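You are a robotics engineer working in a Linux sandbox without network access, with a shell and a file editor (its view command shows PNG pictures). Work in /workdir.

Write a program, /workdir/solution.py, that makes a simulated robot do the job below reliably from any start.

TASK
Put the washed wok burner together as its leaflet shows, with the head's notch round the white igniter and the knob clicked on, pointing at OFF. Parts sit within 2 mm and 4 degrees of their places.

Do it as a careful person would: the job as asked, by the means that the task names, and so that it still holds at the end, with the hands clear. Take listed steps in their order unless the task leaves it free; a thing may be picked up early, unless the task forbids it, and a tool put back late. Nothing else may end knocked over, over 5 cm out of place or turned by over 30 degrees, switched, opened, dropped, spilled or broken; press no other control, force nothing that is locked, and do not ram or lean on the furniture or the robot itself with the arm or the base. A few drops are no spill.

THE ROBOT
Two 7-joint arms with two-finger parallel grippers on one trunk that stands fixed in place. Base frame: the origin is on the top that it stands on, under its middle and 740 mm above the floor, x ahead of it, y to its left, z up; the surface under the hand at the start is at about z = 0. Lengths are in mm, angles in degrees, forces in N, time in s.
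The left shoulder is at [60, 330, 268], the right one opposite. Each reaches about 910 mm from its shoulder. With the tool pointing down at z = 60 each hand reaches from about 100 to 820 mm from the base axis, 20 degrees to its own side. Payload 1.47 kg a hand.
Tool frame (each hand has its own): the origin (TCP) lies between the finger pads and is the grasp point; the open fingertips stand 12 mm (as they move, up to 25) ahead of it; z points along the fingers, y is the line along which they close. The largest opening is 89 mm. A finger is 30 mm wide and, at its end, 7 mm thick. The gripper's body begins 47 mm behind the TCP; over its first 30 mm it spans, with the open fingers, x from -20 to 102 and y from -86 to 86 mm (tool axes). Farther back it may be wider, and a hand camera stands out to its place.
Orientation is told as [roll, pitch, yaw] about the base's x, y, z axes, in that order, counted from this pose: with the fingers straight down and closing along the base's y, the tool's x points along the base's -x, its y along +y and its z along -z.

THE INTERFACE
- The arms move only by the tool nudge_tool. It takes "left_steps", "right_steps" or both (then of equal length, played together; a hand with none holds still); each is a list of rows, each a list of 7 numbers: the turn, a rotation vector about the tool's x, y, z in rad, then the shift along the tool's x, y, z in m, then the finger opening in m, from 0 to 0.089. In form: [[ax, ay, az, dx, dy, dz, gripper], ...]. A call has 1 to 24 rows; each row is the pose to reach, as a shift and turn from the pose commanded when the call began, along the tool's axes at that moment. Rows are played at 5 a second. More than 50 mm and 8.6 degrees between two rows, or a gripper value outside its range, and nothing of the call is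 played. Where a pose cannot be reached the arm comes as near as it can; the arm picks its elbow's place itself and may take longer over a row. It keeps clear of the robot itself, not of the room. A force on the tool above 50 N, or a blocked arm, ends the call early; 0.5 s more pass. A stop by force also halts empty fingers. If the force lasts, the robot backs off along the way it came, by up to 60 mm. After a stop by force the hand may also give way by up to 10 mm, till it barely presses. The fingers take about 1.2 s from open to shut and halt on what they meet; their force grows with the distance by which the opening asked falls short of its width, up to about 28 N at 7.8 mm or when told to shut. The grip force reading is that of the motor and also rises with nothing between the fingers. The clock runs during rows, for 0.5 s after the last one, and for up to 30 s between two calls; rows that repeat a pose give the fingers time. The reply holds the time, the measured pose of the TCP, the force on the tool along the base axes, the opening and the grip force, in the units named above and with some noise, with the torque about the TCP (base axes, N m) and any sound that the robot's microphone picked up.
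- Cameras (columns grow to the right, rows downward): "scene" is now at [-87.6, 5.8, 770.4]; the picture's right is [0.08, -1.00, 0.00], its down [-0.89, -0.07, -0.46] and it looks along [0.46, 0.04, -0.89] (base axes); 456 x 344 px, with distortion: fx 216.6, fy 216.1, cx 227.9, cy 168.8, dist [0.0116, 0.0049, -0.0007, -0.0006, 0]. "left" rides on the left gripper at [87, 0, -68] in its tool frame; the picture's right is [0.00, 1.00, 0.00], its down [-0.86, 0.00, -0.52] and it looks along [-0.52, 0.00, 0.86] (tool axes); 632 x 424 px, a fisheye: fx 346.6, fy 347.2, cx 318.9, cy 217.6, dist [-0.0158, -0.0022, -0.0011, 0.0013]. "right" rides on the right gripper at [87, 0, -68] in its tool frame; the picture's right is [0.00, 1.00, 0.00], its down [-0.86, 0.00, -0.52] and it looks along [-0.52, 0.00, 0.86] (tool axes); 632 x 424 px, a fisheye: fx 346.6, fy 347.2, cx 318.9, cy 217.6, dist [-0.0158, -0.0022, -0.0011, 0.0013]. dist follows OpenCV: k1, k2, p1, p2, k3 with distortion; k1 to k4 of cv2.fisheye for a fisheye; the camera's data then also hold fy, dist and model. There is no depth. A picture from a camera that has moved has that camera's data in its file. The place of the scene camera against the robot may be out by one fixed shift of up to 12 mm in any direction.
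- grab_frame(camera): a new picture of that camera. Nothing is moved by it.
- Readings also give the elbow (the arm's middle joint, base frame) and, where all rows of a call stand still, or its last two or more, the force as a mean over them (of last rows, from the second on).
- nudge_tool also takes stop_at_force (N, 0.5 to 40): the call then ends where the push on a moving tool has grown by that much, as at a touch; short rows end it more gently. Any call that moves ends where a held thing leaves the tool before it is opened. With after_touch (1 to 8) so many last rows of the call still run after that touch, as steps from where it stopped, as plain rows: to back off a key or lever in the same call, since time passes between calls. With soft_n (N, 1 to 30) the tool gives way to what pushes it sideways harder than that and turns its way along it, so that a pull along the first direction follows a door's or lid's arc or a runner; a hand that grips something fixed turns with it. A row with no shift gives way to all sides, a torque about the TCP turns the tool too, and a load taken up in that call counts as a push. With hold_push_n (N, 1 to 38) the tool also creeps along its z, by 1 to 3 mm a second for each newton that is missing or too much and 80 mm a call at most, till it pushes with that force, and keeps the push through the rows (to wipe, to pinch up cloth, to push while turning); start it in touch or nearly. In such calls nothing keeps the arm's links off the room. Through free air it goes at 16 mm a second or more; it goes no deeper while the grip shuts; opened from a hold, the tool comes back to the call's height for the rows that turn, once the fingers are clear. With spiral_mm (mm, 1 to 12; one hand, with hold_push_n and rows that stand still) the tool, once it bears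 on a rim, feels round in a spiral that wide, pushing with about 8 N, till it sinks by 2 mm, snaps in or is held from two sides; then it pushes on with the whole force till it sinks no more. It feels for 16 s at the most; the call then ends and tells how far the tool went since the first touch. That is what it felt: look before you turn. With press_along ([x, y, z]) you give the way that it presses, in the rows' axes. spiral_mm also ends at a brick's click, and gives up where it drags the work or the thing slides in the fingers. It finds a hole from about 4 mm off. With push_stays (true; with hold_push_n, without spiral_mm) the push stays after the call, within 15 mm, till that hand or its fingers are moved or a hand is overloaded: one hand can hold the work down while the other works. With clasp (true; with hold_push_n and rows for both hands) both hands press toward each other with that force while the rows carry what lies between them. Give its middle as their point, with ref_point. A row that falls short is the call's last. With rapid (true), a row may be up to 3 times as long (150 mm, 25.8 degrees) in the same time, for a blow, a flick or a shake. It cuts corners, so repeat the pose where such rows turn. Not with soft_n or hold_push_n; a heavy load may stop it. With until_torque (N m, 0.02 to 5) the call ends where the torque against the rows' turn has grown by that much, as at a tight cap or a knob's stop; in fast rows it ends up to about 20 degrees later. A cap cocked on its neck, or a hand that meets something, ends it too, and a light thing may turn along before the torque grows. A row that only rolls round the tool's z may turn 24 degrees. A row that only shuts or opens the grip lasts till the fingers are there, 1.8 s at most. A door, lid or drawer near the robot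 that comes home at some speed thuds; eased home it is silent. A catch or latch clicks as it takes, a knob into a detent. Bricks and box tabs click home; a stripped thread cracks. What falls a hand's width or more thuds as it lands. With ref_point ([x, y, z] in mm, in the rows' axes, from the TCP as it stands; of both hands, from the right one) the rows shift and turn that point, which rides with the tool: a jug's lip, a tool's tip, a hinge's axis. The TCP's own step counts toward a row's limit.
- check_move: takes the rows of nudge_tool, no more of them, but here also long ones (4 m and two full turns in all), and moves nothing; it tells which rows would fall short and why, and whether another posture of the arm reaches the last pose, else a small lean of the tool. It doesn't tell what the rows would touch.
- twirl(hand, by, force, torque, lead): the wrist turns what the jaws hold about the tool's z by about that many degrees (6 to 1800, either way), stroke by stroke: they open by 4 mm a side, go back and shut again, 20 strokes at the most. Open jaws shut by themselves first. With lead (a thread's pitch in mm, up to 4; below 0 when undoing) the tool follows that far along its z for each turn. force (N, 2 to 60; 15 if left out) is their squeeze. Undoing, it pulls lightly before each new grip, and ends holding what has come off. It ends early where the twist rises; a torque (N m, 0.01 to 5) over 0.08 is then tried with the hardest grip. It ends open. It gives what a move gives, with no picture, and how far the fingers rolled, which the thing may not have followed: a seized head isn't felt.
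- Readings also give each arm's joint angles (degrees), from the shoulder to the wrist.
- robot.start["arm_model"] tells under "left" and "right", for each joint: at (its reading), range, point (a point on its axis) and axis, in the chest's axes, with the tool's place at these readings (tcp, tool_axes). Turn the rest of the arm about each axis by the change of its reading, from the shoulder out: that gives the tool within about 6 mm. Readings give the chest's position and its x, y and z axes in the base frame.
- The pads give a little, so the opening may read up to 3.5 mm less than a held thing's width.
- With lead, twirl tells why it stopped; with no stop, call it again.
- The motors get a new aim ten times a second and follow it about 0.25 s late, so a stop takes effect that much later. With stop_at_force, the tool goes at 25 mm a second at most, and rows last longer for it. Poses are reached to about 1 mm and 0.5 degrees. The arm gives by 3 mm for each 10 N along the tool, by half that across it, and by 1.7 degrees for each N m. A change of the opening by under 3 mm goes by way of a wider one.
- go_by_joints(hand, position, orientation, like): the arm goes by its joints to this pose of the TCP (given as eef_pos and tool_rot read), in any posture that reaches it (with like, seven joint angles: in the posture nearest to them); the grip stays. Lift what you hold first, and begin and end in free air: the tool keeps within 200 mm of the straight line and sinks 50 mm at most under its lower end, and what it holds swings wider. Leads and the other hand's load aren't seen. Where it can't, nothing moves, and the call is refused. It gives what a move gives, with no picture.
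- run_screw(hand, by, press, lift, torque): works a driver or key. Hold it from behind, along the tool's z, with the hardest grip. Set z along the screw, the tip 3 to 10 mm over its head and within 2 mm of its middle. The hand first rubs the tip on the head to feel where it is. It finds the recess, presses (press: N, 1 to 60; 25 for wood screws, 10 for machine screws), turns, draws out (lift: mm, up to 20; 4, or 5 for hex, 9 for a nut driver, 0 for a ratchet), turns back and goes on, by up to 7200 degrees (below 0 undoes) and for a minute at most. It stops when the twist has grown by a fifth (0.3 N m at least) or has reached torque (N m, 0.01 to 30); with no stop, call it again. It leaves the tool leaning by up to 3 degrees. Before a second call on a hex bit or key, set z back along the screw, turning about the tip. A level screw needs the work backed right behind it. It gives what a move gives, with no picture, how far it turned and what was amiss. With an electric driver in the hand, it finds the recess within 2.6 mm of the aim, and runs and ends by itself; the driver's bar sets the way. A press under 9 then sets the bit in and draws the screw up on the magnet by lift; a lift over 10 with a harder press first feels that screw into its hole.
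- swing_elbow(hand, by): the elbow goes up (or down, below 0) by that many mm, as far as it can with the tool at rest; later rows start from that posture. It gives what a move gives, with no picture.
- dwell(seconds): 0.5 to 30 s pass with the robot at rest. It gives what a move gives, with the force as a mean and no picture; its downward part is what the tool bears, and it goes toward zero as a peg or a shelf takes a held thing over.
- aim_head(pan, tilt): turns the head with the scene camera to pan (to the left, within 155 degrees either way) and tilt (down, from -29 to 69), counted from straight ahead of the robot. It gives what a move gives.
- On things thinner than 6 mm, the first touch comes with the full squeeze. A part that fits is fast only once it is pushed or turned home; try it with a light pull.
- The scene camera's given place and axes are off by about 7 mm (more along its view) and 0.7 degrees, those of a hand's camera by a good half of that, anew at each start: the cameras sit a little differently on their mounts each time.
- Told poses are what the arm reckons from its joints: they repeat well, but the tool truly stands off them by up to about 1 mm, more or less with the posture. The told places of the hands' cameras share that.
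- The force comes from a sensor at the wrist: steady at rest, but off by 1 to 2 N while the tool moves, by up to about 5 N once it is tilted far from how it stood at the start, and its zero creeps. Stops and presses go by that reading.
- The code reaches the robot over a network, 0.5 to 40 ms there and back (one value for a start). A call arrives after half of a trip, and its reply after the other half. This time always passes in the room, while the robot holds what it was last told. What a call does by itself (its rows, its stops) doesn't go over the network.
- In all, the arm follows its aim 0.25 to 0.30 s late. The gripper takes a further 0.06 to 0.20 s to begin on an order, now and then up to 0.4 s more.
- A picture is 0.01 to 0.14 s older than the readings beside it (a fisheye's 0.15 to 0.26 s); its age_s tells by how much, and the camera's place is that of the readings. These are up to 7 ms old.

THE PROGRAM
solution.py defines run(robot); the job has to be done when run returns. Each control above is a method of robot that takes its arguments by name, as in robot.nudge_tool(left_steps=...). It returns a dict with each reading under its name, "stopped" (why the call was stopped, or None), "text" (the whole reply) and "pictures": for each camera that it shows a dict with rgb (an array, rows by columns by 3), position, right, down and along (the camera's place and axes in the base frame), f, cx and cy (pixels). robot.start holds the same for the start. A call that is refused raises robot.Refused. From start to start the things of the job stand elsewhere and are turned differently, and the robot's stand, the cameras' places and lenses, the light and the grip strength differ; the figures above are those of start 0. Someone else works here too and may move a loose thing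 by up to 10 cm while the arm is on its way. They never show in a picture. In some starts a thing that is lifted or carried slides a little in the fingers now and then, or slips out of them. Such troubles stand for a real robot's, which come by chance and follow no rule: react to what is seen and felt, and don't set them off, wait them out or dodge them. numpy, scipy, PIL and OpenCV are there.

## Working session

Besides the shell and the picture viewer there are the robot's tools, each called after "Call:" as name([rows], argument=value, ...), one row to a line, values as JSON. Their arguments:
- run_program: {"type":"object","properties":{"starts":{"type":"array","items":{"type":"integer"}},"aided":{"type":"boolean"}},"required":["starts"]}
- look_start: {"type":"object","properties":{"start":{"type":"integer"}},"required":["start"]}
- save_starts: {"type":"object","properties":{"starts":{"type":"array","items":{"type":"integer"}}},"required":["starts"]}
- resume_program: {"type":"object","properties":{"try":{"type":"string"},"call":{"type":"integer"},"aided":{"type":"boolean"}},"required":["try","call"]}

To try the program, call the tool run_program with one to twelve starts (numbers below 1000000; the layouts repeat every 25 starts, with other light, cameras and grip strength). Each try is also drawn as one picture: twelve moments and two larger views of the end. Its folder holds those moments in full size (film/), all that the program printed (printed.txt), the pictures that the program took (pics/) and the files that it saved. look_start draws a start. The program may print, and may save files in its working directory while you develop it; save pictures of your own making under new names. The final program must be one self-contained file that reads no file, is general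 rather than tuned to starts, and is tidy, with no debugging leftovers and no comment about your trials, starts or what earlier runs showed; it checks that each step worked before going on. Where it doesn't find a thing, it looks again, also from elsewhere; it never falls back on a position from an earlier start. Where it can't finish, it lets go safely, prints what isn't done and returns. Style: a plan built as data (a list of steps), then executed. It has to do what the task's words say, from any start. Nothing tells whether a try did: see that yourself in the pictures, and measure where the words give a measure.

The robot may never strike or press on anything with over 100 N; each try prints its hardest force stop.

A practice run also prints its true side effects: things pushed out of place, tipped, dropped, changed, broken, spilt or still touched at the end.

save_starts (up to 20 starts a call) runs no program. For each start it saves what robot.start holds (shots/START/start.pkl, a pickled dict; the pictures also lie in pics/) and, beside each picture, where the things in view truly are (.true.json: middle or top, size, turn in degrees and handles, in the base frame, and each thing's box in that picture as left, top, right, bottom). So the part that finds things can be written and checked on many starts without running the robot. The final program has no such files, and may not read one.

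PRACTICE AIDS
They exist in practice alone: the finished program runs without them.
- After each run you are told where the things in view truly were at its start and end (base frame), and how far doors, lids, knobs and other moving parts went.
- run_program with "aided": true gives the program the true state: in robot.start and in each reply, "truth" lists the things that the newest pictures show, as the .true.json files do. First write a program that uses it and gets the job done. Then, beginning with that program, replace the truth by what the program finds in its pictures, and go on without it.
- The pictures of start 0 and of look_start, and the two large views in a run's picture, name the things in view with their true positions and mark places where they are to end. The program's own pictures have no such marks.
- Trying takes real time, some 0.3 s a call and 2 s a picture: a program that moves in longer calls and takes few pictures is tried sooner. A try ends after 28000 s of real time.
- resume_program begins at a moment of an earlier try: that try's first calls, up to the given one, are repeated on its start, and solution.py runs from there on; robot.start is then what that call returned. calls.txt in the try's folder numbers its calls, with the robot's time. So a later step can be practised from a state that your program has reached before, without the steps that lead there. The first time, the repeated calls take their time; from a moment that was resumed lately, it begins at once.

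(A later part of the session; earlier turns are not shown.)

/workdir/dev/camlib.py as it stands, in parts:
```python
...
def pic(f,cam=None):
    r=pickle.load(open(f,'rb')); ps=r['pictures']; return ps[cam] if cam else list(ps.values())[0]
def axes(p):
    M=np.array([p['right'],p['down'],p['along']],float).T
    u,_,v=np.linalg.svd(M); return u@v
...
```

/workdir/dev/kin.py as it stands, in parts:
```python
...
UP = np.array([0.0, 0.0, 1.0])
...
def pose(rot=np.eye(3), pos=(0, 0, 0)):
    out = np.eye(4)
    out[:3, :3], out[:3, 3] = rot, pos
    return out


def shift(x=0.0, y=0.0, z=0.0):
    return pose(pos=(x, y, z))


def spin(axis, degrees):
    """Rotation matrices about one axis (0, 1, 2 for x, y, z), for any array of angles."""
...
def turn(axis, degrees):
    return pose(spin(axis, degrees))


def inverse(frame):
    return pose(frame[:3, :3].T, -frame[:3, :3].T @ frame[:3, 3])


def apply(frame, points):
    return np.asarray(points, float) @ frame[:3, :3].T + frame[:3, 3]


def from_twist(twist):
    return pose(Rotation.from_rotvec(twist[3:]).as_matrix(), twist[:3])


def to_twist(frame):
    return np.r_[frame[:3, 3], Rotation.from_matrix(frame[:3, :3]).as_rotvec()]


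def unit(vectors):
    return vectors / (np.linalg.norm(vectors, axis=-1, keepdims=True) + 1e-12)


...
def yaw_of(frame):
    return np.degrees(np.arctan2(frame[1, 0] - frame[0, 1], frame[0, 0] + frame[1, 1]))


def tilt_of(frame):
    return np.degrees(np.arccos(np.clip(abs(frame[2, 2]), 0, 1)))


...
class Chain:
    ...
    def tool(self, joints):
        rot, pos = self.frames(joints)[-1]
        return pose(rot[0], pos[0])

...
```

View /workdir/pics/a.png

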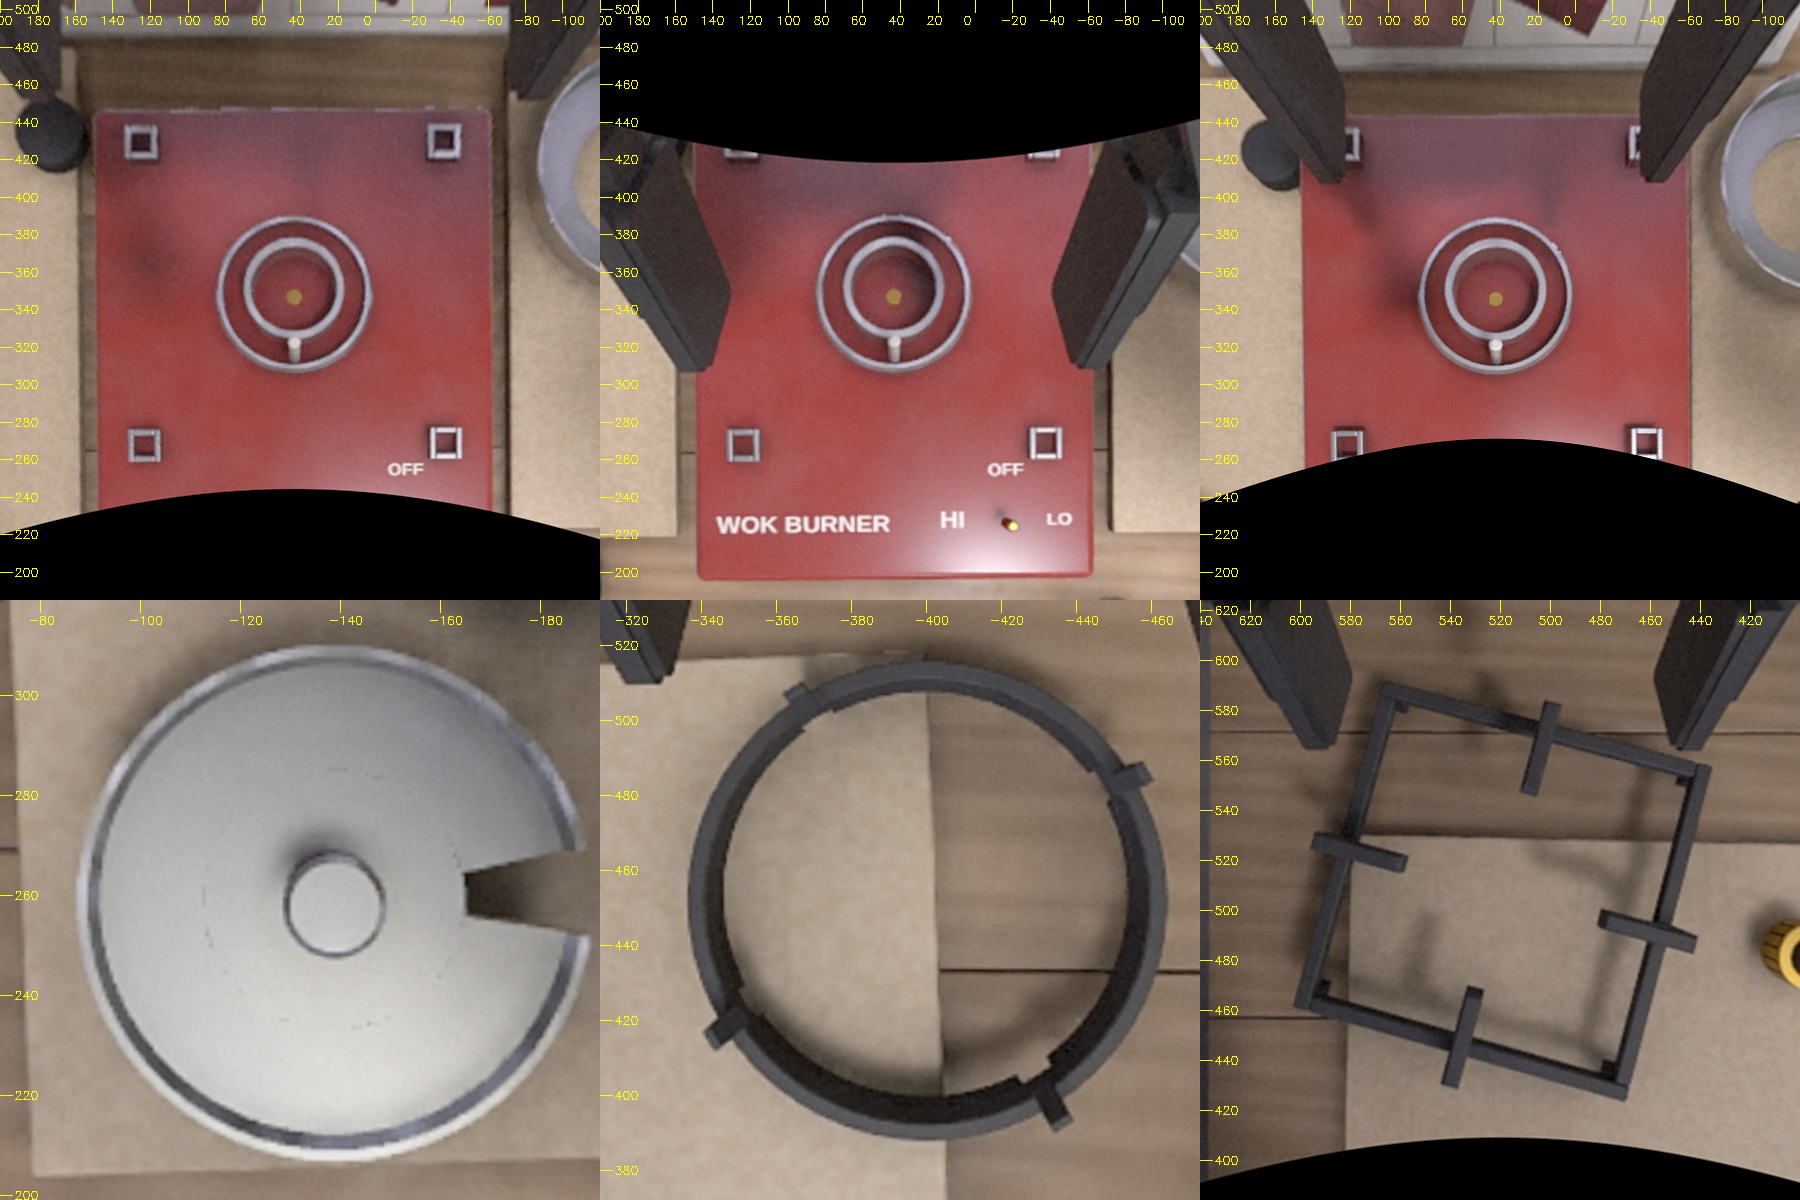

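```bash
cd /workdir; cat > dev/solids.py <<'E'
from kin import *
# ---------------------------------------------------------------- solids

TABLE, STEEL, IRON, BRASS, RED, WHITE, HIDDEN = range(7)


class Solid:
    """An upright prism (outline: convex corners, anticlockwise) or drum (outline: a radius), less its cuts."""

    def __init__(self, outline, low, high, stuff=HIDDEN, frame=np.eye(4), cuts=()):
        self.low, self.high, self.stuff, self.frame, self.cuts = low, high, stuff, frame, cuts
        self.back = inverse(frame)
        self.radius, self.corners = (outline, None) if np.isscalar(outline) else (None, np.array(outline, float))
        self.normals, self.offsets = np.array([UP, -UP]), np.array([high, -low], float)
        if self.corners is not None:
            sides = np.roll(self.corners, -1, 0) - self.corners
            normals = unit(np.c_[sides[:, 1], -sides[:, 0], np.zeros(len(sides))])
            self.normals = np.r_[self.normals, normals]
            self.offsets = np.r_[self.offsets, (normals[:, :2] * self.corners).sum(1)]

    def gap(self, points):
        """Distance of points from the solid, below zero inside."""
        p = apply(self.back, points)
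        parts = p @ self.normals.T - self.offsets
        if self.radius is not None:
            parts = np.concatenate([parts, np.hypot(p[..., :1], p[..., 1:2]) - self.radius], -1)
        out = np.minimum(parts.max(-1), 0) + np.linalg.norm(np.maximum(parts, 0), axis=-1)
        for cut in self.cuts:
            out = np.maximum(out, -cut.gap(p))
        return out

    def span(self, origin, rays):
        """Where rays enter and leave the uncut solid, and whether they enter by its top."""
        o, d = apply(self.back, origin), rays @ self.frame[:3, :3]
        slope = d @ self.normals.T + 1e-12
        t = (self.offsets - self.normals @ o) / slope
        entries = np.where(slope < 0, t, -np.inf)
        near, far = entries.max(1), np.where(slope > 0, t, np.inf).min(1)
        top = (self.normals @ self.frame[2, :3])[entries.argmax(1)] > 0.5
        if self.radius is not None:
            a, b = (d[:, :2] ** 2).sum(1) + 1e-12, d[:, :2] @ o[:2]
            square = b * b - a * (o[:2] @ o[:2] - self.radius ** 2)
            root = np.sqrt(np.maximum(square, 0))
            top &= near > (-b - root) / a
            near, far = np.maximum(near, (-b - root) / a), np.minimum(far, (-b + root) / a)
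            far[square <= 0] = -np.inf
        return near, far, top

    def cast(self, origin, rays):
        near, far, top = self.span(origin, rays)
        cuts = [cut.span(apply(self.back, origin), rays @ self.frame[:3, :3]) for cut in self.cuts]
        for enter, leave, _ in cuts + cuts[:-1]:
            inside = (near >= enter - 1e-6) & (near < leave)
            near, top = np.where(inside, leave, near), top & ~inside
        return np.where((near < far - 1e-3) & (near > 0), near, np.inf), top

    def edges(self, spacing):
        """Points along all edges, and the edges' directions there."""
        if self.radius is not None:
            count = max(16, int(2 * np.pi * self.radius / spacing))
            rot = spin(2, np.arange(count) * 360 / count)
            found = [(rot[:, :, 0] * self.radius + UP * z, rot[:, :, 1]) for z in (self.low, self.high)]
        else:
            rings = [np.c_[self.corners, np.full(len(self.corners), z)] for z in (self.low, self.high)]
            ends = [pair for ring in rings for pair in zip(ring, np.roll(ring, -1, 0))] + list(zip(*rings))
            found = [line(a, b, spacing) for a, b in ends]
        found += [cut.edges(spacing) for cut in self.cuts]
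        points, directions = (np.concatenate(column) for column in zip(*found))
        return apply(self.frame, points), directions @ self.frame[:3, :3].T

    def contours(self, origin, spacing):
        """The lines where a drum's side turns away from the eye."""
        o = apply(self.back, origin)
        if self.radius is None or np.hypot(*o[:2]) <= self.radius:
            return []
        half = np.degrees(np.arccos(self.radius / np.hypot(*o[:2])))
        feet = spin(2, [half, -half]) @ unit(o * (1, 1, 0)) * self.radius
        return [line(*apply(self.frame, [p + UP * self.low, p + UP * self.high]), spacing) for p in feet]


def line(a, b, spacing):
    count = max(1, int(np.linalg.norm(b - a) / spacing))
    return a + np.outer((np.arange(count) + 0.5) / count, b - a), np.tile(unit(b - a), (count, 1))


def box(x0, x1, y0, y1, z0, z1, stuff=HIDDEN, frame=np.eye(4), cuts=()):
    return Solid([(x0, y0), (x1, y0), (x1, y1), (x0, y1)], z0, z1, stuff, frame, cuts)


def tube(inner, outer, low, high, stuff, cuts=()):
    return Solid(outer, low, high, stuff, cuts=[Solid(inner, low, high)] + [Solid(c, low, high) for c in cuts])


class Shape:
    """A rigid set of solids, with the edges that a camera can see on it."""

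    def __init__(self, solids, spacing=2.0):
        self.solids, self.spacing = solids, spacing
        shown = [s.edges(spacing) for s in solids if s.stuff != HIDDEN]
        self.points = self.directions = np.zeros((0, 3))
        if shown:
            points, directions = (np.concatenate(column) for column in zip(*shown))
            self.real = self.creased(points, directions)
            self.points, self.directions = points[self.real], directions[self.real]

    def creased(self, points, directions):
        """Which edge points are no mere seam between two flush solids of one stuff."""
        u = unit(np.cross(directions, (0.1, 0.2, 1.0)))
        v = np.cross(directions, u)
        angles = np.radians(np.arange(7, 360, 22.5))[:, None, None]
        ring = points + 0.25 * (np.cos(angles) * u + np.sin(angles) * v)
        stuff = np.zeros(ring.shape[:2], int)
        for solid in self.solids:
            stuff[solid.gap(ring) < 0] = solid.stuff
        filled = (stuff > 0).sum(0)
        mixed = stuff.max(0) != np.where(stuff > 0, stuff, 99).min(0)
        return (filled > 0) & (filled < 16) & ((abs(filled - 8) > 1) | mixed)

    def gap(self, points):
        return np.min([solid.gap(points) for solid in self.solids], 0)


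class Thing:
    """A shape at a place."""

    def __init__(self, shape, frame):
        self.shape, self.frame = shape, frame

    def gap(self, points):
        return self.shape.gap(apply(inverse(self.frame), points))


def cast(things, origin, rays):
    """Depth, stuff and top-or-side of what each ray meets first."""
    depth, stuff, top = np.full(len(rays), np.inf), np.full(len(rays), TABLE), np.ones(len(rays), bool)
    for thing in things:
        o, d = apply(inverse(thing.frame), origin), rays @ thing.frame[:3, :3]
        for solid in thing.shape.solids:
            t, upper = solid.cast(o, d)
            nearer = t < depth
            depth[nearer], stuff[nearer], top[nearer] = t[nearer], solid.stuff, upper[nearer]
    return depth, stuff, top
E
cat > dev/vision.py <<'E'
from solids import *
# ---------------------------------------------------------------- pictures

# Typical colour of each stuff, on a side face and on a top face.
COLOURS = np.log(10 + np.array([
    [[140, 110, 78], [140, 110, 78]], [[100, 97, 100], [170, 170, 185]], [[24, 23, 25], [44, 43, 47]],
    [[105, 66, 10], [165, 115, 25]], [[100, 25, 26], [130, 36, 40]], [[165, 155, 150], [205, 200, 200]],
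    [[25, 25, 25], [25, 25, 25]]], float))
# Log colours to brightness, blueness and greenness; brightness counts least, as the light changes it most.
TINTS = np.array([[0.12, 0.2, 0.08], [-0.5, -0.5, 1.0], [-1.0, 1.0, 0.0]]).T


class View:
    """One picture, with its camera's lens and place."""

    def __init__(self, picture, mount=np.eye(4)):
        u, _, v = np.linalg.svd(np.array([picture[k] for k in ('right', 'down', 'along')], float).T)
        self.told = pose(u @ v, picture['position'])
        self.frame = self.told @ mount
        self.focal = np.array([picture['f'], picture.get('fy', picture['f'])])
        self.centre = np.array([picture['cx'], picture['cy']])
        self.dist = np.array(picture.get('dist', np.zeros(5)), float)
        self.fisheye = picture.get('model') == 'fisheye'
        self.rgb = cv2.GaussianBlur(np.asarray(picture['rgb'], np.float32), (0, 0), 0.6)
        self.hand = []

    def project(self, points):
        x, y, z = np.moveaxis(apply(inverse(self.frame), points), -1, 0)
        k = self.dist
        if self.fisheye:
            r = np.hypot(x, y) + 1e-9
            angle = np.arctan2(r, z)
            scale = angle * np.polyval([k[3], k[2], k[1], k[0], 1], angle ** 2) / r
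        else:
            z = np.maximum(z, 1e-3)
            scale = np.polyval([k[4], k[1], k[0], 1], (x * x + y * y) / z ** 2) / z
        return np.stack([x * scale, y * scale], -1) * self.focal + self.centre

    def shows(self, pixels, border=4):
        size = np.array(self.rgb.shape[1::-1])
        return ((pixels > border) & (pixels < size - 1 - border)).all(-1)

    def colours(self, pixels):
        pixels = pixels.astype(np.float32)
        return cv2.remap(self.rgb, pixels[..., 0], pixels[..., 1], cv2.INTER_CUBIC, borderMode=cv2.BORDER_REPLICATE)

    def slopes(self, points):
        """Change of the pixel for a shift of each point."""
        here = self.project(points)
        return np.stack([self.project(points + 0.01 * axis) - here for axis in np.eye(3)], -1) / 0.01


class Edges:
    """The edge points of a thing that show in a view, with the change of colour expected across each."""

    def __init__(self, view, thing, scenery):
        self.view, self.thing = view, thing
        shape, eye = thing.shape, view.frame[:3, 3]
        local_eye = apply(inverse(thing.frame), eye)
        lines = [c for s in shape.solids if s.stuff != HIDDEN for c in s.contours(local_eye, shape.spacing)]
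        local, directions = (np.concatenate(c) for c in zip((shape.points, shape.directions), *lines))
        index = np.flatnonzero(view.shows(view.project(apply(thing.frame, local))))
        points, along = apply(thing.frame, local[index]), directions[index] @ thing.frame[:3, :3].T
        rays, reach = unit(points - eye), np.linalg.norm(points - eye, axis=1)
        across = np.cross(rays, along)
        aside = unit(across) * 1.3 / view.focal[0]
        depth, stuff, top = (c.reshape(3, -1) for c in cast(
            scenery + view.hand, eye, np.concatenate([rays, rays - aside, rays + aside])))
        expected = COLOURS[stuff, top.astype(int)] @ TINTS
        change = expected[2] - expected[1]
        keep = ((depth[0] > reach - 0.6) & (depth[1:].min(0) < reach + 8) & (depth[1:].min(0) > reach - 8)
                & (stuff != HIDDEN).all(0) & (np.linalg.norm(across, axis=1) > 0.3) & change.any(1))
        self.index = index[keep]
        self.local, self.directions = local[self.index], directions[self.index]
        self.across = unit(across[keep]) @ thing.frame[:3, :3]
        self.change = unit(change[keep])
        self.outline = (stuff[1] != stuff[2])[keep]

    def match(self, reach):
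        """Finds for each point the likeliest picture edge within reach pixels across it."""
        view, frame = self.view, self.thing.frame
        points = apply(frame, self.local)
        pixels, slopes = view.project(points), view.slopes(points)
        tangent = unit(np.einsum('nij,nj->ni', slopes, self.directions @ frame[:3, :3].T))
        normal = tangent[:, ::-1] * (1, -1)
        normal *= np.sign(np.einsum('ni,nij,nj->n', normal, slopes, self.across @ frame[:3, :3].T))[:, None]
        steps = np.arange(-np.ceil(reach) - 2, np.ceil(reach) + 2.1, 0.5)
        track = pixels[:, None] + steps[:, None] * normal[:, None]
        profile = np.mean([view.colours(track + k * tangent[:, None]) for k in (-1.2, 0, 1.2)], 0)
        rise = np.linalg.norm(profile[:, 4:-2] - profile[:, 2:-4], axis=2)
        tints = np.log(10 + np.maximum(profile, 0)) @ TINTS
        fitting = np.einsum('nsc,nc->ns', tints[:, 7:-1] - tints[:, 1:-7], self.change)
        before, peak, after = rise[:, :-2], rise[:, 1:-1], rise[:, 2:]
        strength = np.clip(fitting, 0, None) * ((peak >= before) & (peak > after) & (peak > 2.5))
        strength = strength / (strength + 0.15) * peak / (peak + 8)
        best = (strength * np.exp(-(steps[4:-4] / reach) ** 2)).argmax(1)
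        pick = (np.arange(len(best)), best)
        nudge = (before[pick] - after[pick]) / np.minimum(before[pick] - 2 * peak[pick] + after[pick], -1e-6)
        self.normal = normal
        self.found = pixels + (steps[4:-4][best] + 0.25 * np.clip(nudge, -1, 1))[:, None] * normal
        self.strength = strength[pick] * view.shows(self.found, 2)
        self.brighter = np.sign((profile[:, 7:-1] - profile[:, 1:-7]).sum(2)[pick])

    def misses(self):
        pixels = self.view.project(apply(self.thing.frame, self.local))
        return ((self.found - pixels) * self.normal).sum(1)

    def rows(self, frame):
        """Change of each point's place across its edge for a twist about a frame's own axes."""
        points = apply(self.thing.frame, self.local)
        push = np.einsum('ni,nij->nj', self.normal, self.view.slopes(points)) @ frame[:3, :3]
        return np.c_[push, np.cross(apply(inverse(frame), points), push)]
E
cat > dev/ident.py <<'E'
"""development only: fit dimensions, poses and camera mounts together"""
import sys, pickle, copy
from vision import *
import solids as S
from camlib import pic
def draw(view, edges, sc=2, things=None, crop=True):
    im=np.clip(view.rgb[...,::-1],0,255); im=(255*(im/255)**0.75).astype(np.uint8)
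    im=cv2.resize(im,None,fx=sc,fy=sc,interpolation=cv2.INTER_CUBIC); allp=[]
    for e in edges:
        if e.view is not view or not len(e.local): continue
        px=view.project(apply(e.thing.frame,e.local)); m=e.misses(); allp.append(px)
        for p,mm,s in zip(px,m,e.strength):
            col=(0,255,0) if s>0.08 and abs(mm)<0.7 else (0,200,255) if s>0.08 and abs(mm)<1.5 else (255,0,255)
            q=np.round((p+0.5)*sc-0.5).astype(int)
            if 0<=q[1]<im.shape[0] and 0<=q[0]<im.shape[1]: im[q[1]:q[1]+(1 if sc<2 else 2),q[0]:q[0]+(1 if sc<2 else 2)]=col
    if crop and allp:
        a=np.concatenate(allp)*sc; lo=np.maximum(a.min(0)-20,0).astype(int); hi=(a.max(0)+20).astype(int)
        im=im[lo[1]:hi[1],lo[0]:hi[0]]
    return np.ascontiguousarray(im[::-1,::-1])
def sheet(ims,out,cols=3,W=620,H=450):
    o=[]
    for im in ims:
        s=min(W/im.shape[1],H/im.shape[0]); im=cv2.resize(im,None,fx=s,fy=s,interpolation=cv2.INTER_AREA if s<1 else cv2.INTER_LINEAR)[:H,:W]
        o.append(cv2.copyMakeBorder(im,0,H-im.shape[0],0,W-im.shape[1],0))
    while len(o)%cols: o.append(o[0]*0)
    cv2.imwrite(out,np.vstack([np.hstack(o[i:i+cols]) for i in range(0,len(o),cols)]))
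def all_points(solids,spacing,counts=None):
    return np.concatenate([s.edges(spacing)[0] for s in solids if s.stuff!=HIDDEN])
def identify(items, views, dims, free, mounts, reaches=(10,8,6,4,3,2,2,1.5,1.5,1.5), jitter=(0.4,0.1), verbose=True, msig=(4,0.5), dsig=3.0):
    """items: dict name -> dict(build, frame, sig(6), views(list idx), tool(optional: frames per view)); views: list of (View, mountkey)"""
    names=list(items); mk=list(mounts)
    rad=np.array([1,1,1]+[np.pi/180]*3)
    off={}; n=0
    for k in [('i',a) for a in names]+[('m',a) for a in mk]+[('v',i) for i in range(len(views))]: off[k]=n; n+=6
    for k in free: off['d',k]=n; n+=1
    off['b']=n; n+=1
    sig=np.ones(n); x=np.zeros(n)
    for a in names: sig[off['i',a]:][:6]=np.array(items[a]['sig'])*rad
    for a in mk: sig[off['m',a]:][:6]=np.repeat(msig,3)*rad
    for i in range(len(views)): sig[off['v',i]:][:6]=np.repeat(jitter,3)*rad
    for k in free: sig[off['d',k]]=dsig
    sig[off['b']]=0.3
    d0=dict(dims); f0={a:items[a]['frame'].copy() for a in names}; m0={a:mounts[a].copy() for a in mk}
    for it,reach in enumerate(reaches):
        shapes={}
        for a in names:
            b=items[a]['build']
            if b not in shapes: shapes[b]=Shape(b(dims),items[a].get('spacing',2.0))
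        usedims = reach<=4
        moved={}
        if usedims:
            for b,sh in shapes.items():
                for k in free:
                    d2=dict(dims); d2[k]+=1e-4; P=all_points(b(d2),sh.spacing)
                    if len(P)!=len(sh.real):
                        d2[k]-=2e-4; P=all_points(b(d2),sh.spacing); sg=-1
                    else: sg=1
                    D=sg*(P[sh.real]-sh.points)/1e-4
                    if np.abs(D).max()>1e-3: moved[b,k]=D
        H=np.diag(1/sig**2); g=-x/sig**2; E=[]
        for i,(v,m) in enumerate(views):
            v.frame=v.told@mounts[m]@from_twist(x[off['v',i]:][:6])
            th={a:Thing(shapes[items[a]['build']],(items[a]['tool'][i] if 'tool' in items[a] else np.eye(4))@items[a]['frame']) for a in names if i in items[a]['views']}
            for a,t in th.items():
                e=Edges(v,t,list(th.values()))
                if not len(e.local): continue
                e.match(reach); e.name=a; E.append(e)
                r=e.misses()-x[off['b']]*e.brighter
                w=e.strength*np.where(e.outline,1,0.1 if reach>3 else 0.6)/(1+(r/(reach*0.35))**2)**2/(reach*0.5)**2
                J=np.zeros((len(r),n)); J[:,off['i',a]:][:,:6]=e.rows(t.frame); c=-e.rows(v.frame)
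                J[:,off['m',m]:][:,:6]=c; J[:,off['v',i]:][:,:6]=c
                if reach<=2: J[:,off['b']]=e.brighter
                push=e.rows(t.frame)[:,:3]; ok=e.index<len(t.shape.points)
                if usedims: w=w*ok
                for k in free:
                    D=moved.get((items[a]['build'],k))
                    if D is not None: J[ok,off['d',k]]=(push[ok]*D[e.index[ok]]).sum(1)
                H+=J.T@(J*w[:,None]); g+=J.T@(w*r)
        x+=np.linalg.solve(H,g)
        for a in names: items[a]['frame']=f0[a]@from_twist(x[off['i',a]:][:6])
        for a in mk: mounts[a]=m0[a]@from_twist(x[off['m',a]:][:6])
        for k in free: dims[k]=d0[k]+x[off['d',k]]
    sd=np.sqrt(np.diag(np.linalg.inv(H)))
    if verbose:
        np.set_printoptions(precision=2,suppress=True,linewidth=160)
        print(', '.join('%s=%.2f(%.2f)'%(k,dims[k],sd[off['d',k]]) for k in free),'bias %.2f'%x[off['b']])
        for a in mk: print('mount',a,to_twist(mounts[a])/rad)
        for a in names:
            f=items[a]['frame']; ee=[e for e in E if e.name==a]
            good=np.concatenate([(abs(e.misses())<0.8)&(e.strength>0.08) for e in ee]) if ee else np.zeros(1)
            print(a,f[:3,3],'yaw %.1f tilt %.1f'%(yaw_of(f),tilt_of(f)),'good %.2f'%good.mean(), 'n',len(good))
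        print('jitter',np.array([x[off['v',i]:][:6]/rad for i in range(len(views))]).std(0))
    return E
E
cat > dev/id_body.py <<'E'
from ident import *
def body(d):
    s=[box(d['x0'],d['x1'],-d['w'],d['w'],-d['h'],0,RED),
       tube(d['o0'],d['o1'],0,d['oh'],STEEL), tube(d['i0'],d['i1'],0,d['ih'],STEEL),
       Solid(d['gr'],0,d['gh'],WHITE,shift(d['gx'],0)), Solid(d['pr'],0,d['ph'],BRASS,shift(d['px'],d['py'])), Solid(d['jr'],0,0.3,BRASS)]
    for k in range(4):
        a,b=d['s1'],d['s0']
        s.append(box(-a,a,-a,a,0,d['sh'],STEEL,turn(2,90*k)@shift(d['s'],d['s']),[box(-b,b,-b,b,0,d['sh'])]))
    return s
D=dict(x0=-155,x1=103,w=110,h=55,o0=38.5,o1=42,oh=4,i0=23,i1=27,ih=11,gr=3,gh=31,gx=-34,pr=3,ph=14,px=-120,py=-60,jr=4,s=81,s0=5.5,s1=8.5,sh=5)
if __name__=='__main__':
    R='runs/003_start0/'
    views=[(View(pic(R+f+'.pkl')),'r') for f in ('body0','body1','body2','body3','leaf0','leaf4','leaf5')]
    items={'body':dict(build=body,frame=shift(347,42,56),sig=[10,10,5,.2,.2,3],views=range(len(views)))}
    E=identify(items,views,D,list(D),{'r':np.eye(4)},reaches=(12,10,8,6,5,4,4,4,3,3,3,2,2,1.5,1.5,1.5))
    sheet([draw(v,E) for v,_ in views[:4]],'pics/a.png',2,900,640)
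E
cd /workdir; time PYTHONPATH=dev python3 dev/id_body.py
```

```text
Traceback (most recent call last):
  File "/workdir/dev/id_body.py", line 1, in <module>
    from ident import *
  File "/workdir/dev/ident.py", line 3, in <module>
    from vision import *
  File "/workdir/dev/vision.py", line 1, in <module>
    from solids import *
  File "/workdir/dev/solids.py", line 1, in <module>
    from kin import *
  File "/workdir/dev/kin.py", line 2, in <module>
    import cv2
ModuleNotFoundError: No module named 'cv2'

real	0m0.262s
user	0m0.197s
sys	0m0.036s
```

View /workdir/pics/a.png

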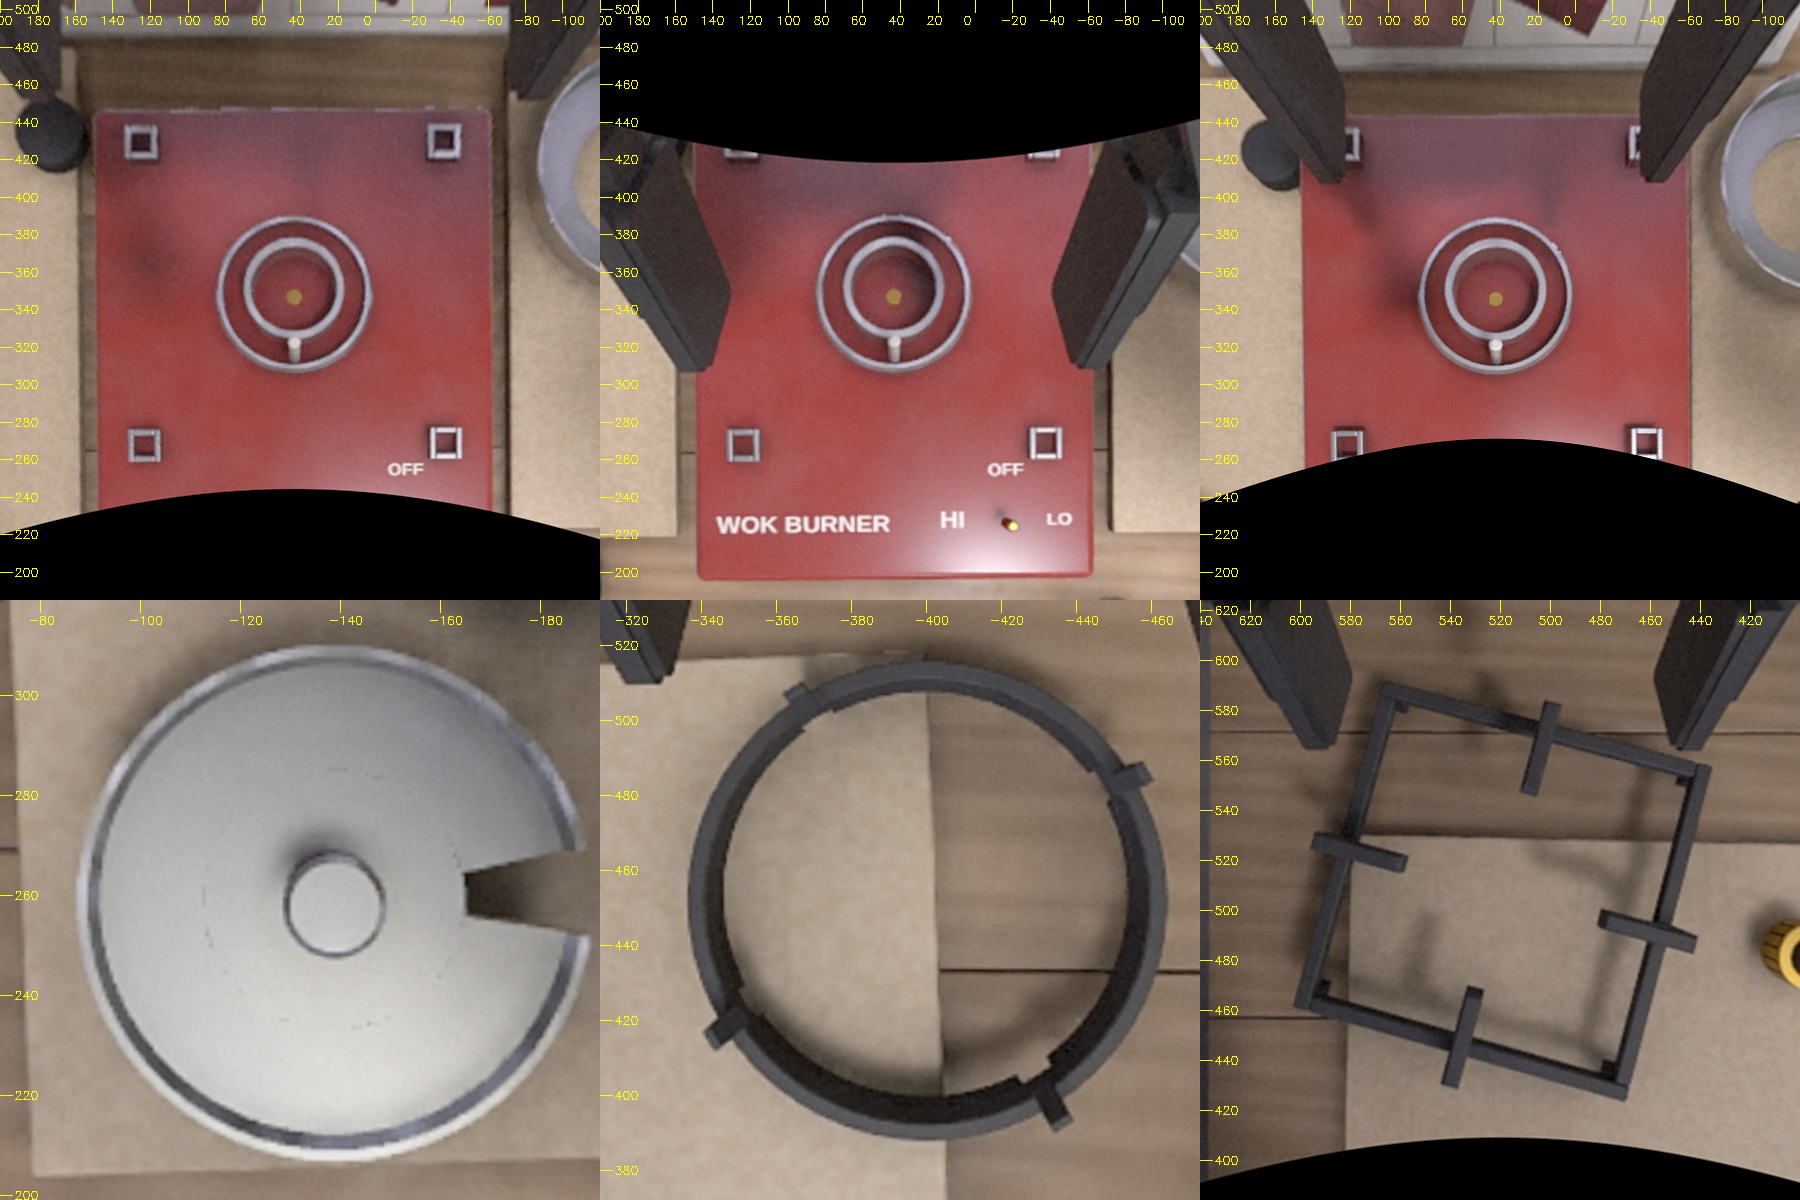

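```bash
cd /workdir; time python3 dev/id_body.py
```

```text
x0=-154.12(0.37), x1=102.47(0.26), w=108.18(0.26), h=52.41(0.74), o0=38.07(0.10), o1=40.22(0.10), oh=6.42(0.11), i0=22.25(0.08), i1=25.64(0.08), ih=12.17(0.13), gr=2.67(0.10), gh=31.21(0.44), gx=-33.19(0.28), pr=2.63(0.21), ph=14.48(1.12), px=-122.04(0.40), py=-59.96(0.38), jr=3.82(0.08), s=80.37(0.19), s0=5.86(0.05), s1=8.21(0.05), sh=5.83(0.13) bias -0.29
mount r [ 0.07  1.82  0.94  0.21 -0.09  0.38]
body [349.85  42.62  54.43] yaw 0.1 tilt 0.1 good 0.73 n 5994
jitter [0.2  0.22 0.13 0.05 0.07 0.07]
real	0m5.229s
user	0m7.336s
sys	0m0.314s
```

View /workdir/pics/a.png

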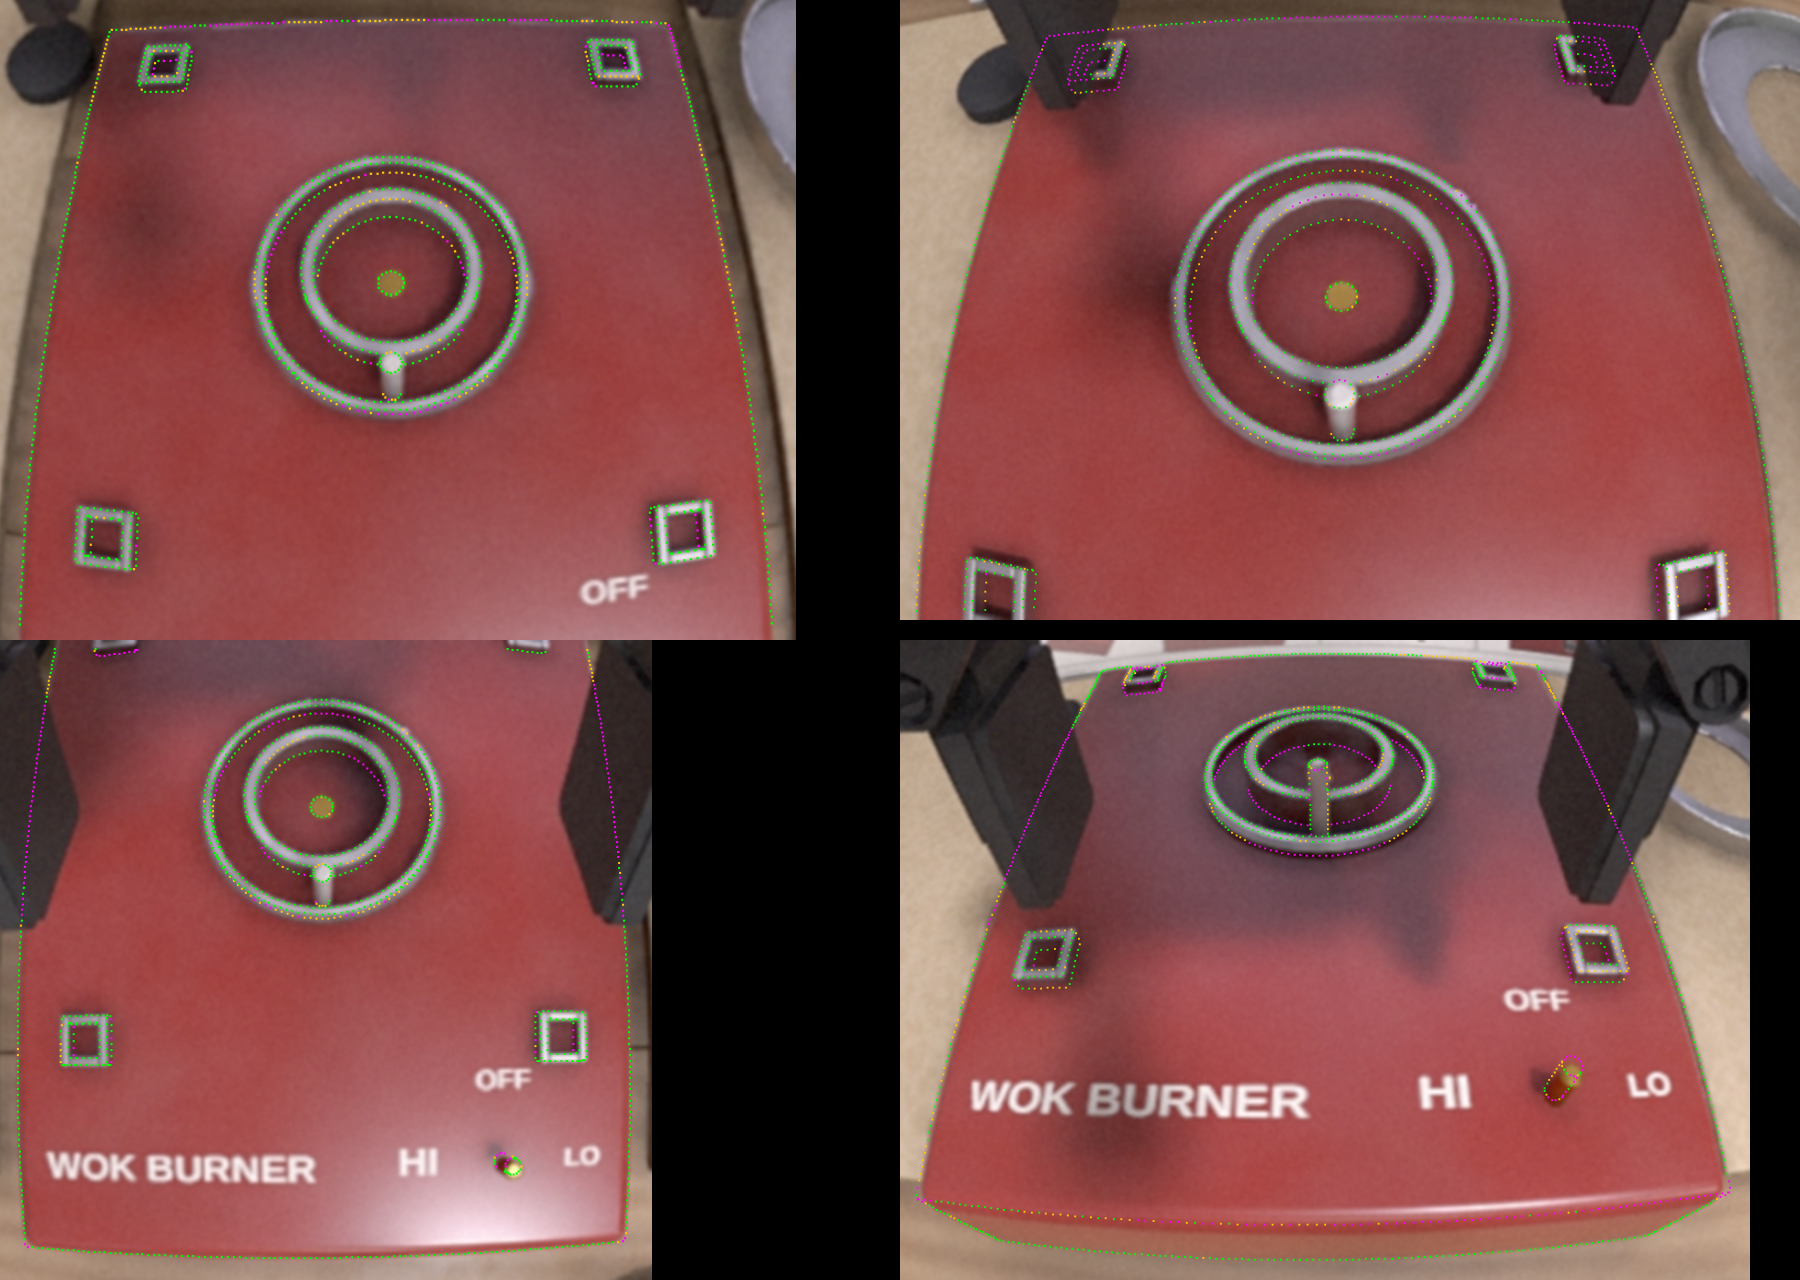

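```bash
cd /workdir; cat > dev/id_parts.py <<'E'
from ident import *
from id_body import body, D as DB
def pan(d): return [tube(d['pa0'],d['pa2'],0,d['pah0'],STEEL), tube(d['pa1'],d['pa2'],d['pah0'],d['pah1'],STEEL)]
def head(d):
    t=np.tan(np.radians(d['hna'])); notch=[[(d['hn0'],-d['hnw']),(52,-d['hnw']-t*(52-d['hn0'])),(52,d['hnw']+t*(52-d['hn0'])),(d['hn0'],d['hnw'])]]
    return [Solid(d['hs'],0,d['hz0'],STEEL), Solid(d['hr1'],d['hz0'],d['hz1'],STEEL,cuts=[Solid(notch[0],d['hz0'],d['hz1'])]),
            tube(d['hr0'],d['hr1'],d['hz1'],d['hz2'],STEEL,notch), Solid(d['hb'],d['hz1'],d['hz3'],STEEL)]
def ring(d): return [tube(d['r0'],d['r1'],0,d['rh'],BRASS)]
def cover(d): return [tube(d['c0'],d['c2'],d['ch0'],d['ch1'],IRON), tube(d['c1'],d['c2'],0,d['ch0'],IRON)]
def crown(d): return [tube(d['w0'],d['w1'],0,d['wh'],BRASS)]
def cap(d): return [Solid(d['a1'],d['ah0'],d['ah1'],IRON), tube(d['a0'],d['a1'],0,d['ah0'],IRON)]
def grate(d):
    s=[]
    for k in range(4):
        f=turn(2,90*k); a=d['g']
        s+=[box(a-d['gf'],a+d['gf'],a-d['gf'],a+d['gf'],0,d['gz0'],IRON,f), box(a-d['gb'],a+d['gb'],-a-d['gb'],a+d['gb'],d['gz0'],d['gz1'],IRON,f),
            box(d['gp0'],d['gp1'],-d['gw'],d['gw'],d['gz1'],d['gz2'],IRON,f), box(d['gt'],d['gp1'],-d['gw'],d['gw'],d['gz2'],d['gz3'],IRON,f)]
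    return s
def wok(d):
    a=d['kn']; R=d['k1']+1
    s=[tube(d['k0'],d['k1'],0,d['kz0'],IRON,[[(-R,-a),(R,-a),(R,a),(-R,a)],[(-a,-R),(a,-R),(a,R),(-a,R)]]), tube(d['k0'],d['k1'],d['kz0'],d['kz1'],IRON)]
    for k in range(4):
        s.append(Solid([(d['kl0'],d['kz1']),(d['kl1'],d['kz1']),(d['kl1'],d['kz2']),(d['kl2'],d['kz2'])],-d['kw'],d['kw'],IRON,turn(2,90*k)@turn(0,90)))
    return s
def knob(d):
    return [Solid(d['n1'],0,d['nz0'],IRON), box(d['nx0'],d['nx1'],-d['nw'],d['nw'],d['nz0'],d['nz1'],IRON), box(d['nm0'],d['nm1'],-d['nmw'],d['nmw'],d['nz1'],d['nz1']+0.3,WHITE)]
D=dict(pa0=42.5,pa1=73,pa2=75,pah0=2,pah1=15, hs=21,hz0=12,hz1=22,hz2=27,hz3=34,hr0=48.5,hr1=50.5,hb=9.5,hn0=25,hnw=4.4,hna=10,
  r0=40,r1=47,rh=13,c0=38,c1=48.5,c2=51.5,ch0=5,ch1=10,w0=11,w1=17,wh=16,a0=18.5,a1=21.5,ah0=5,ah1=10.4,
  g=80,gf=4,gb=4,gz0=12,gz1=20,gz2=45,gz3=55,gp0=76,gp1=84,gw=3.2,gt=46,
  k0=58,k1=64,kn=5,kz0=6,kz1=19,kz2=30,kl0=55,kl1=65,kl2=62,kw=2.5, n1=18,nz0=13,nx0=-16,nx1=16,nw=5.5,nz1=28,nm0=4,nm1=16,nmw=1.5)
if __name__=='__main__':
    R='runs/004_start1/'
    nm=['pan_0','pan_1','pan_2','pan_3','wok_0','wok_1','wok_2','wok_3','head_0','head_1','head_2','knob_0','knob_1','knob_2','knob_3']
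    views=[(View(pic(R+f+'.pkl')),'r') for f in nm]
    sg=[3,3,0.3,.2,.2,5]
    P=lambda x,y,z,a: shift(x,y,z)@turn(2,a)
    items={'pan':dict(build=pan,frame=P(400,-197,9,0),sig=sg,views=[0,1,2,3,4,5,6,7,8,9,11,12,13]),
      'wok':dict(build=wok,frame=P(452,-393,9,-58),sig=sg,views=[3,4,5,6,7]),
      'head':dict(build=head,frame=P(259,-132,9,2-90),sig=sg,views=[3,8,9,10,11,12,13,14]),
      'knob':dict(build=knob,frame=P(263,-219,9,-152+90),sig=sg,views=[3,8,9,11,12,13,14],spacing=1.2)}
    M={'r':shift(-5,0,0)}
    free=[k for k in D if k[0] in 'phkn']
    E=identify(items,views,D,free,M,reaches=(16,12,10,8,6,5,4,4,4,3,3,3,2,2,1.5,1.5,1.5))
    sheet([draw(views[i][0],[e for e in E if e.name==n],3) for i,n in ((1,'pan'),(2,'pan'),(9,'head'),(3,'head'),(6,'wok'),(4,'wok'),(3,'knob'),(14,'knob'),(13,'knob'))],'pics/a.png',3)
E
time python3 dev/id_parts.py
```

```text
pa0=43.23(0.05), pa1=72.01(0.08), pa2=74.39(0.08), pah0=0.41(0.07), pah1=12.75(0.07), hs=21.07(2.58), hz0=15.56(0.78), hz1=21.60(0.39), hz2=26.03(0.40), hz3=33.94(0.66), hr0=49.60(0.14), hr1=50.58(0.13), hb=9.00(0.35), hn0=25.68(0.41), hnw=4.41(0.24), hna=11.11(0.78), k0=60.04(0.10), k1=64.89(0.11), kn=4.89(0.18), kz0=6.91(0.13), kz1=17.02(0.10), kz2=29.30(0.19), kl0=57.98(0.19), kl1=64.88(0.14), kl2=62.58(0.18), kw=2.85(0.07), n1=17.70(0.20), nz0=12.45(0.53), nx0=-15.79(0.41), nx1=15.73(0.47), nw=5.75(0.14), nz1=26.97(0.37), nm0=3.58(0.78), nm1=15.06(0.79), nmw=1.98(0.14) bias 0.00
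mount r [-0.48  0.35  0.52 -0.05  0.73 -0.15]
pan [ 399.91 -202.26   10.32] yaw 0.0 tilt 0.0 good 0.66 n 8470
wok [ 452.52 -398.38    8.69] yaw -58.1 tilt 0.2 good 0.87 n 2946
head [ 259.69 -131.78    9.02] yaw -86.4 tilt 0.1 good 0.14 n 3246
knob [ 265.72 -215.47    9.01] yaw -58.0 tilt 0.0 good 0.09 n 1807
jitter [0.16 0.33 0.23 0.08 0.02 0.04]
real	0m8.312s
user	0m14.928s
sys	0m0.235s
```

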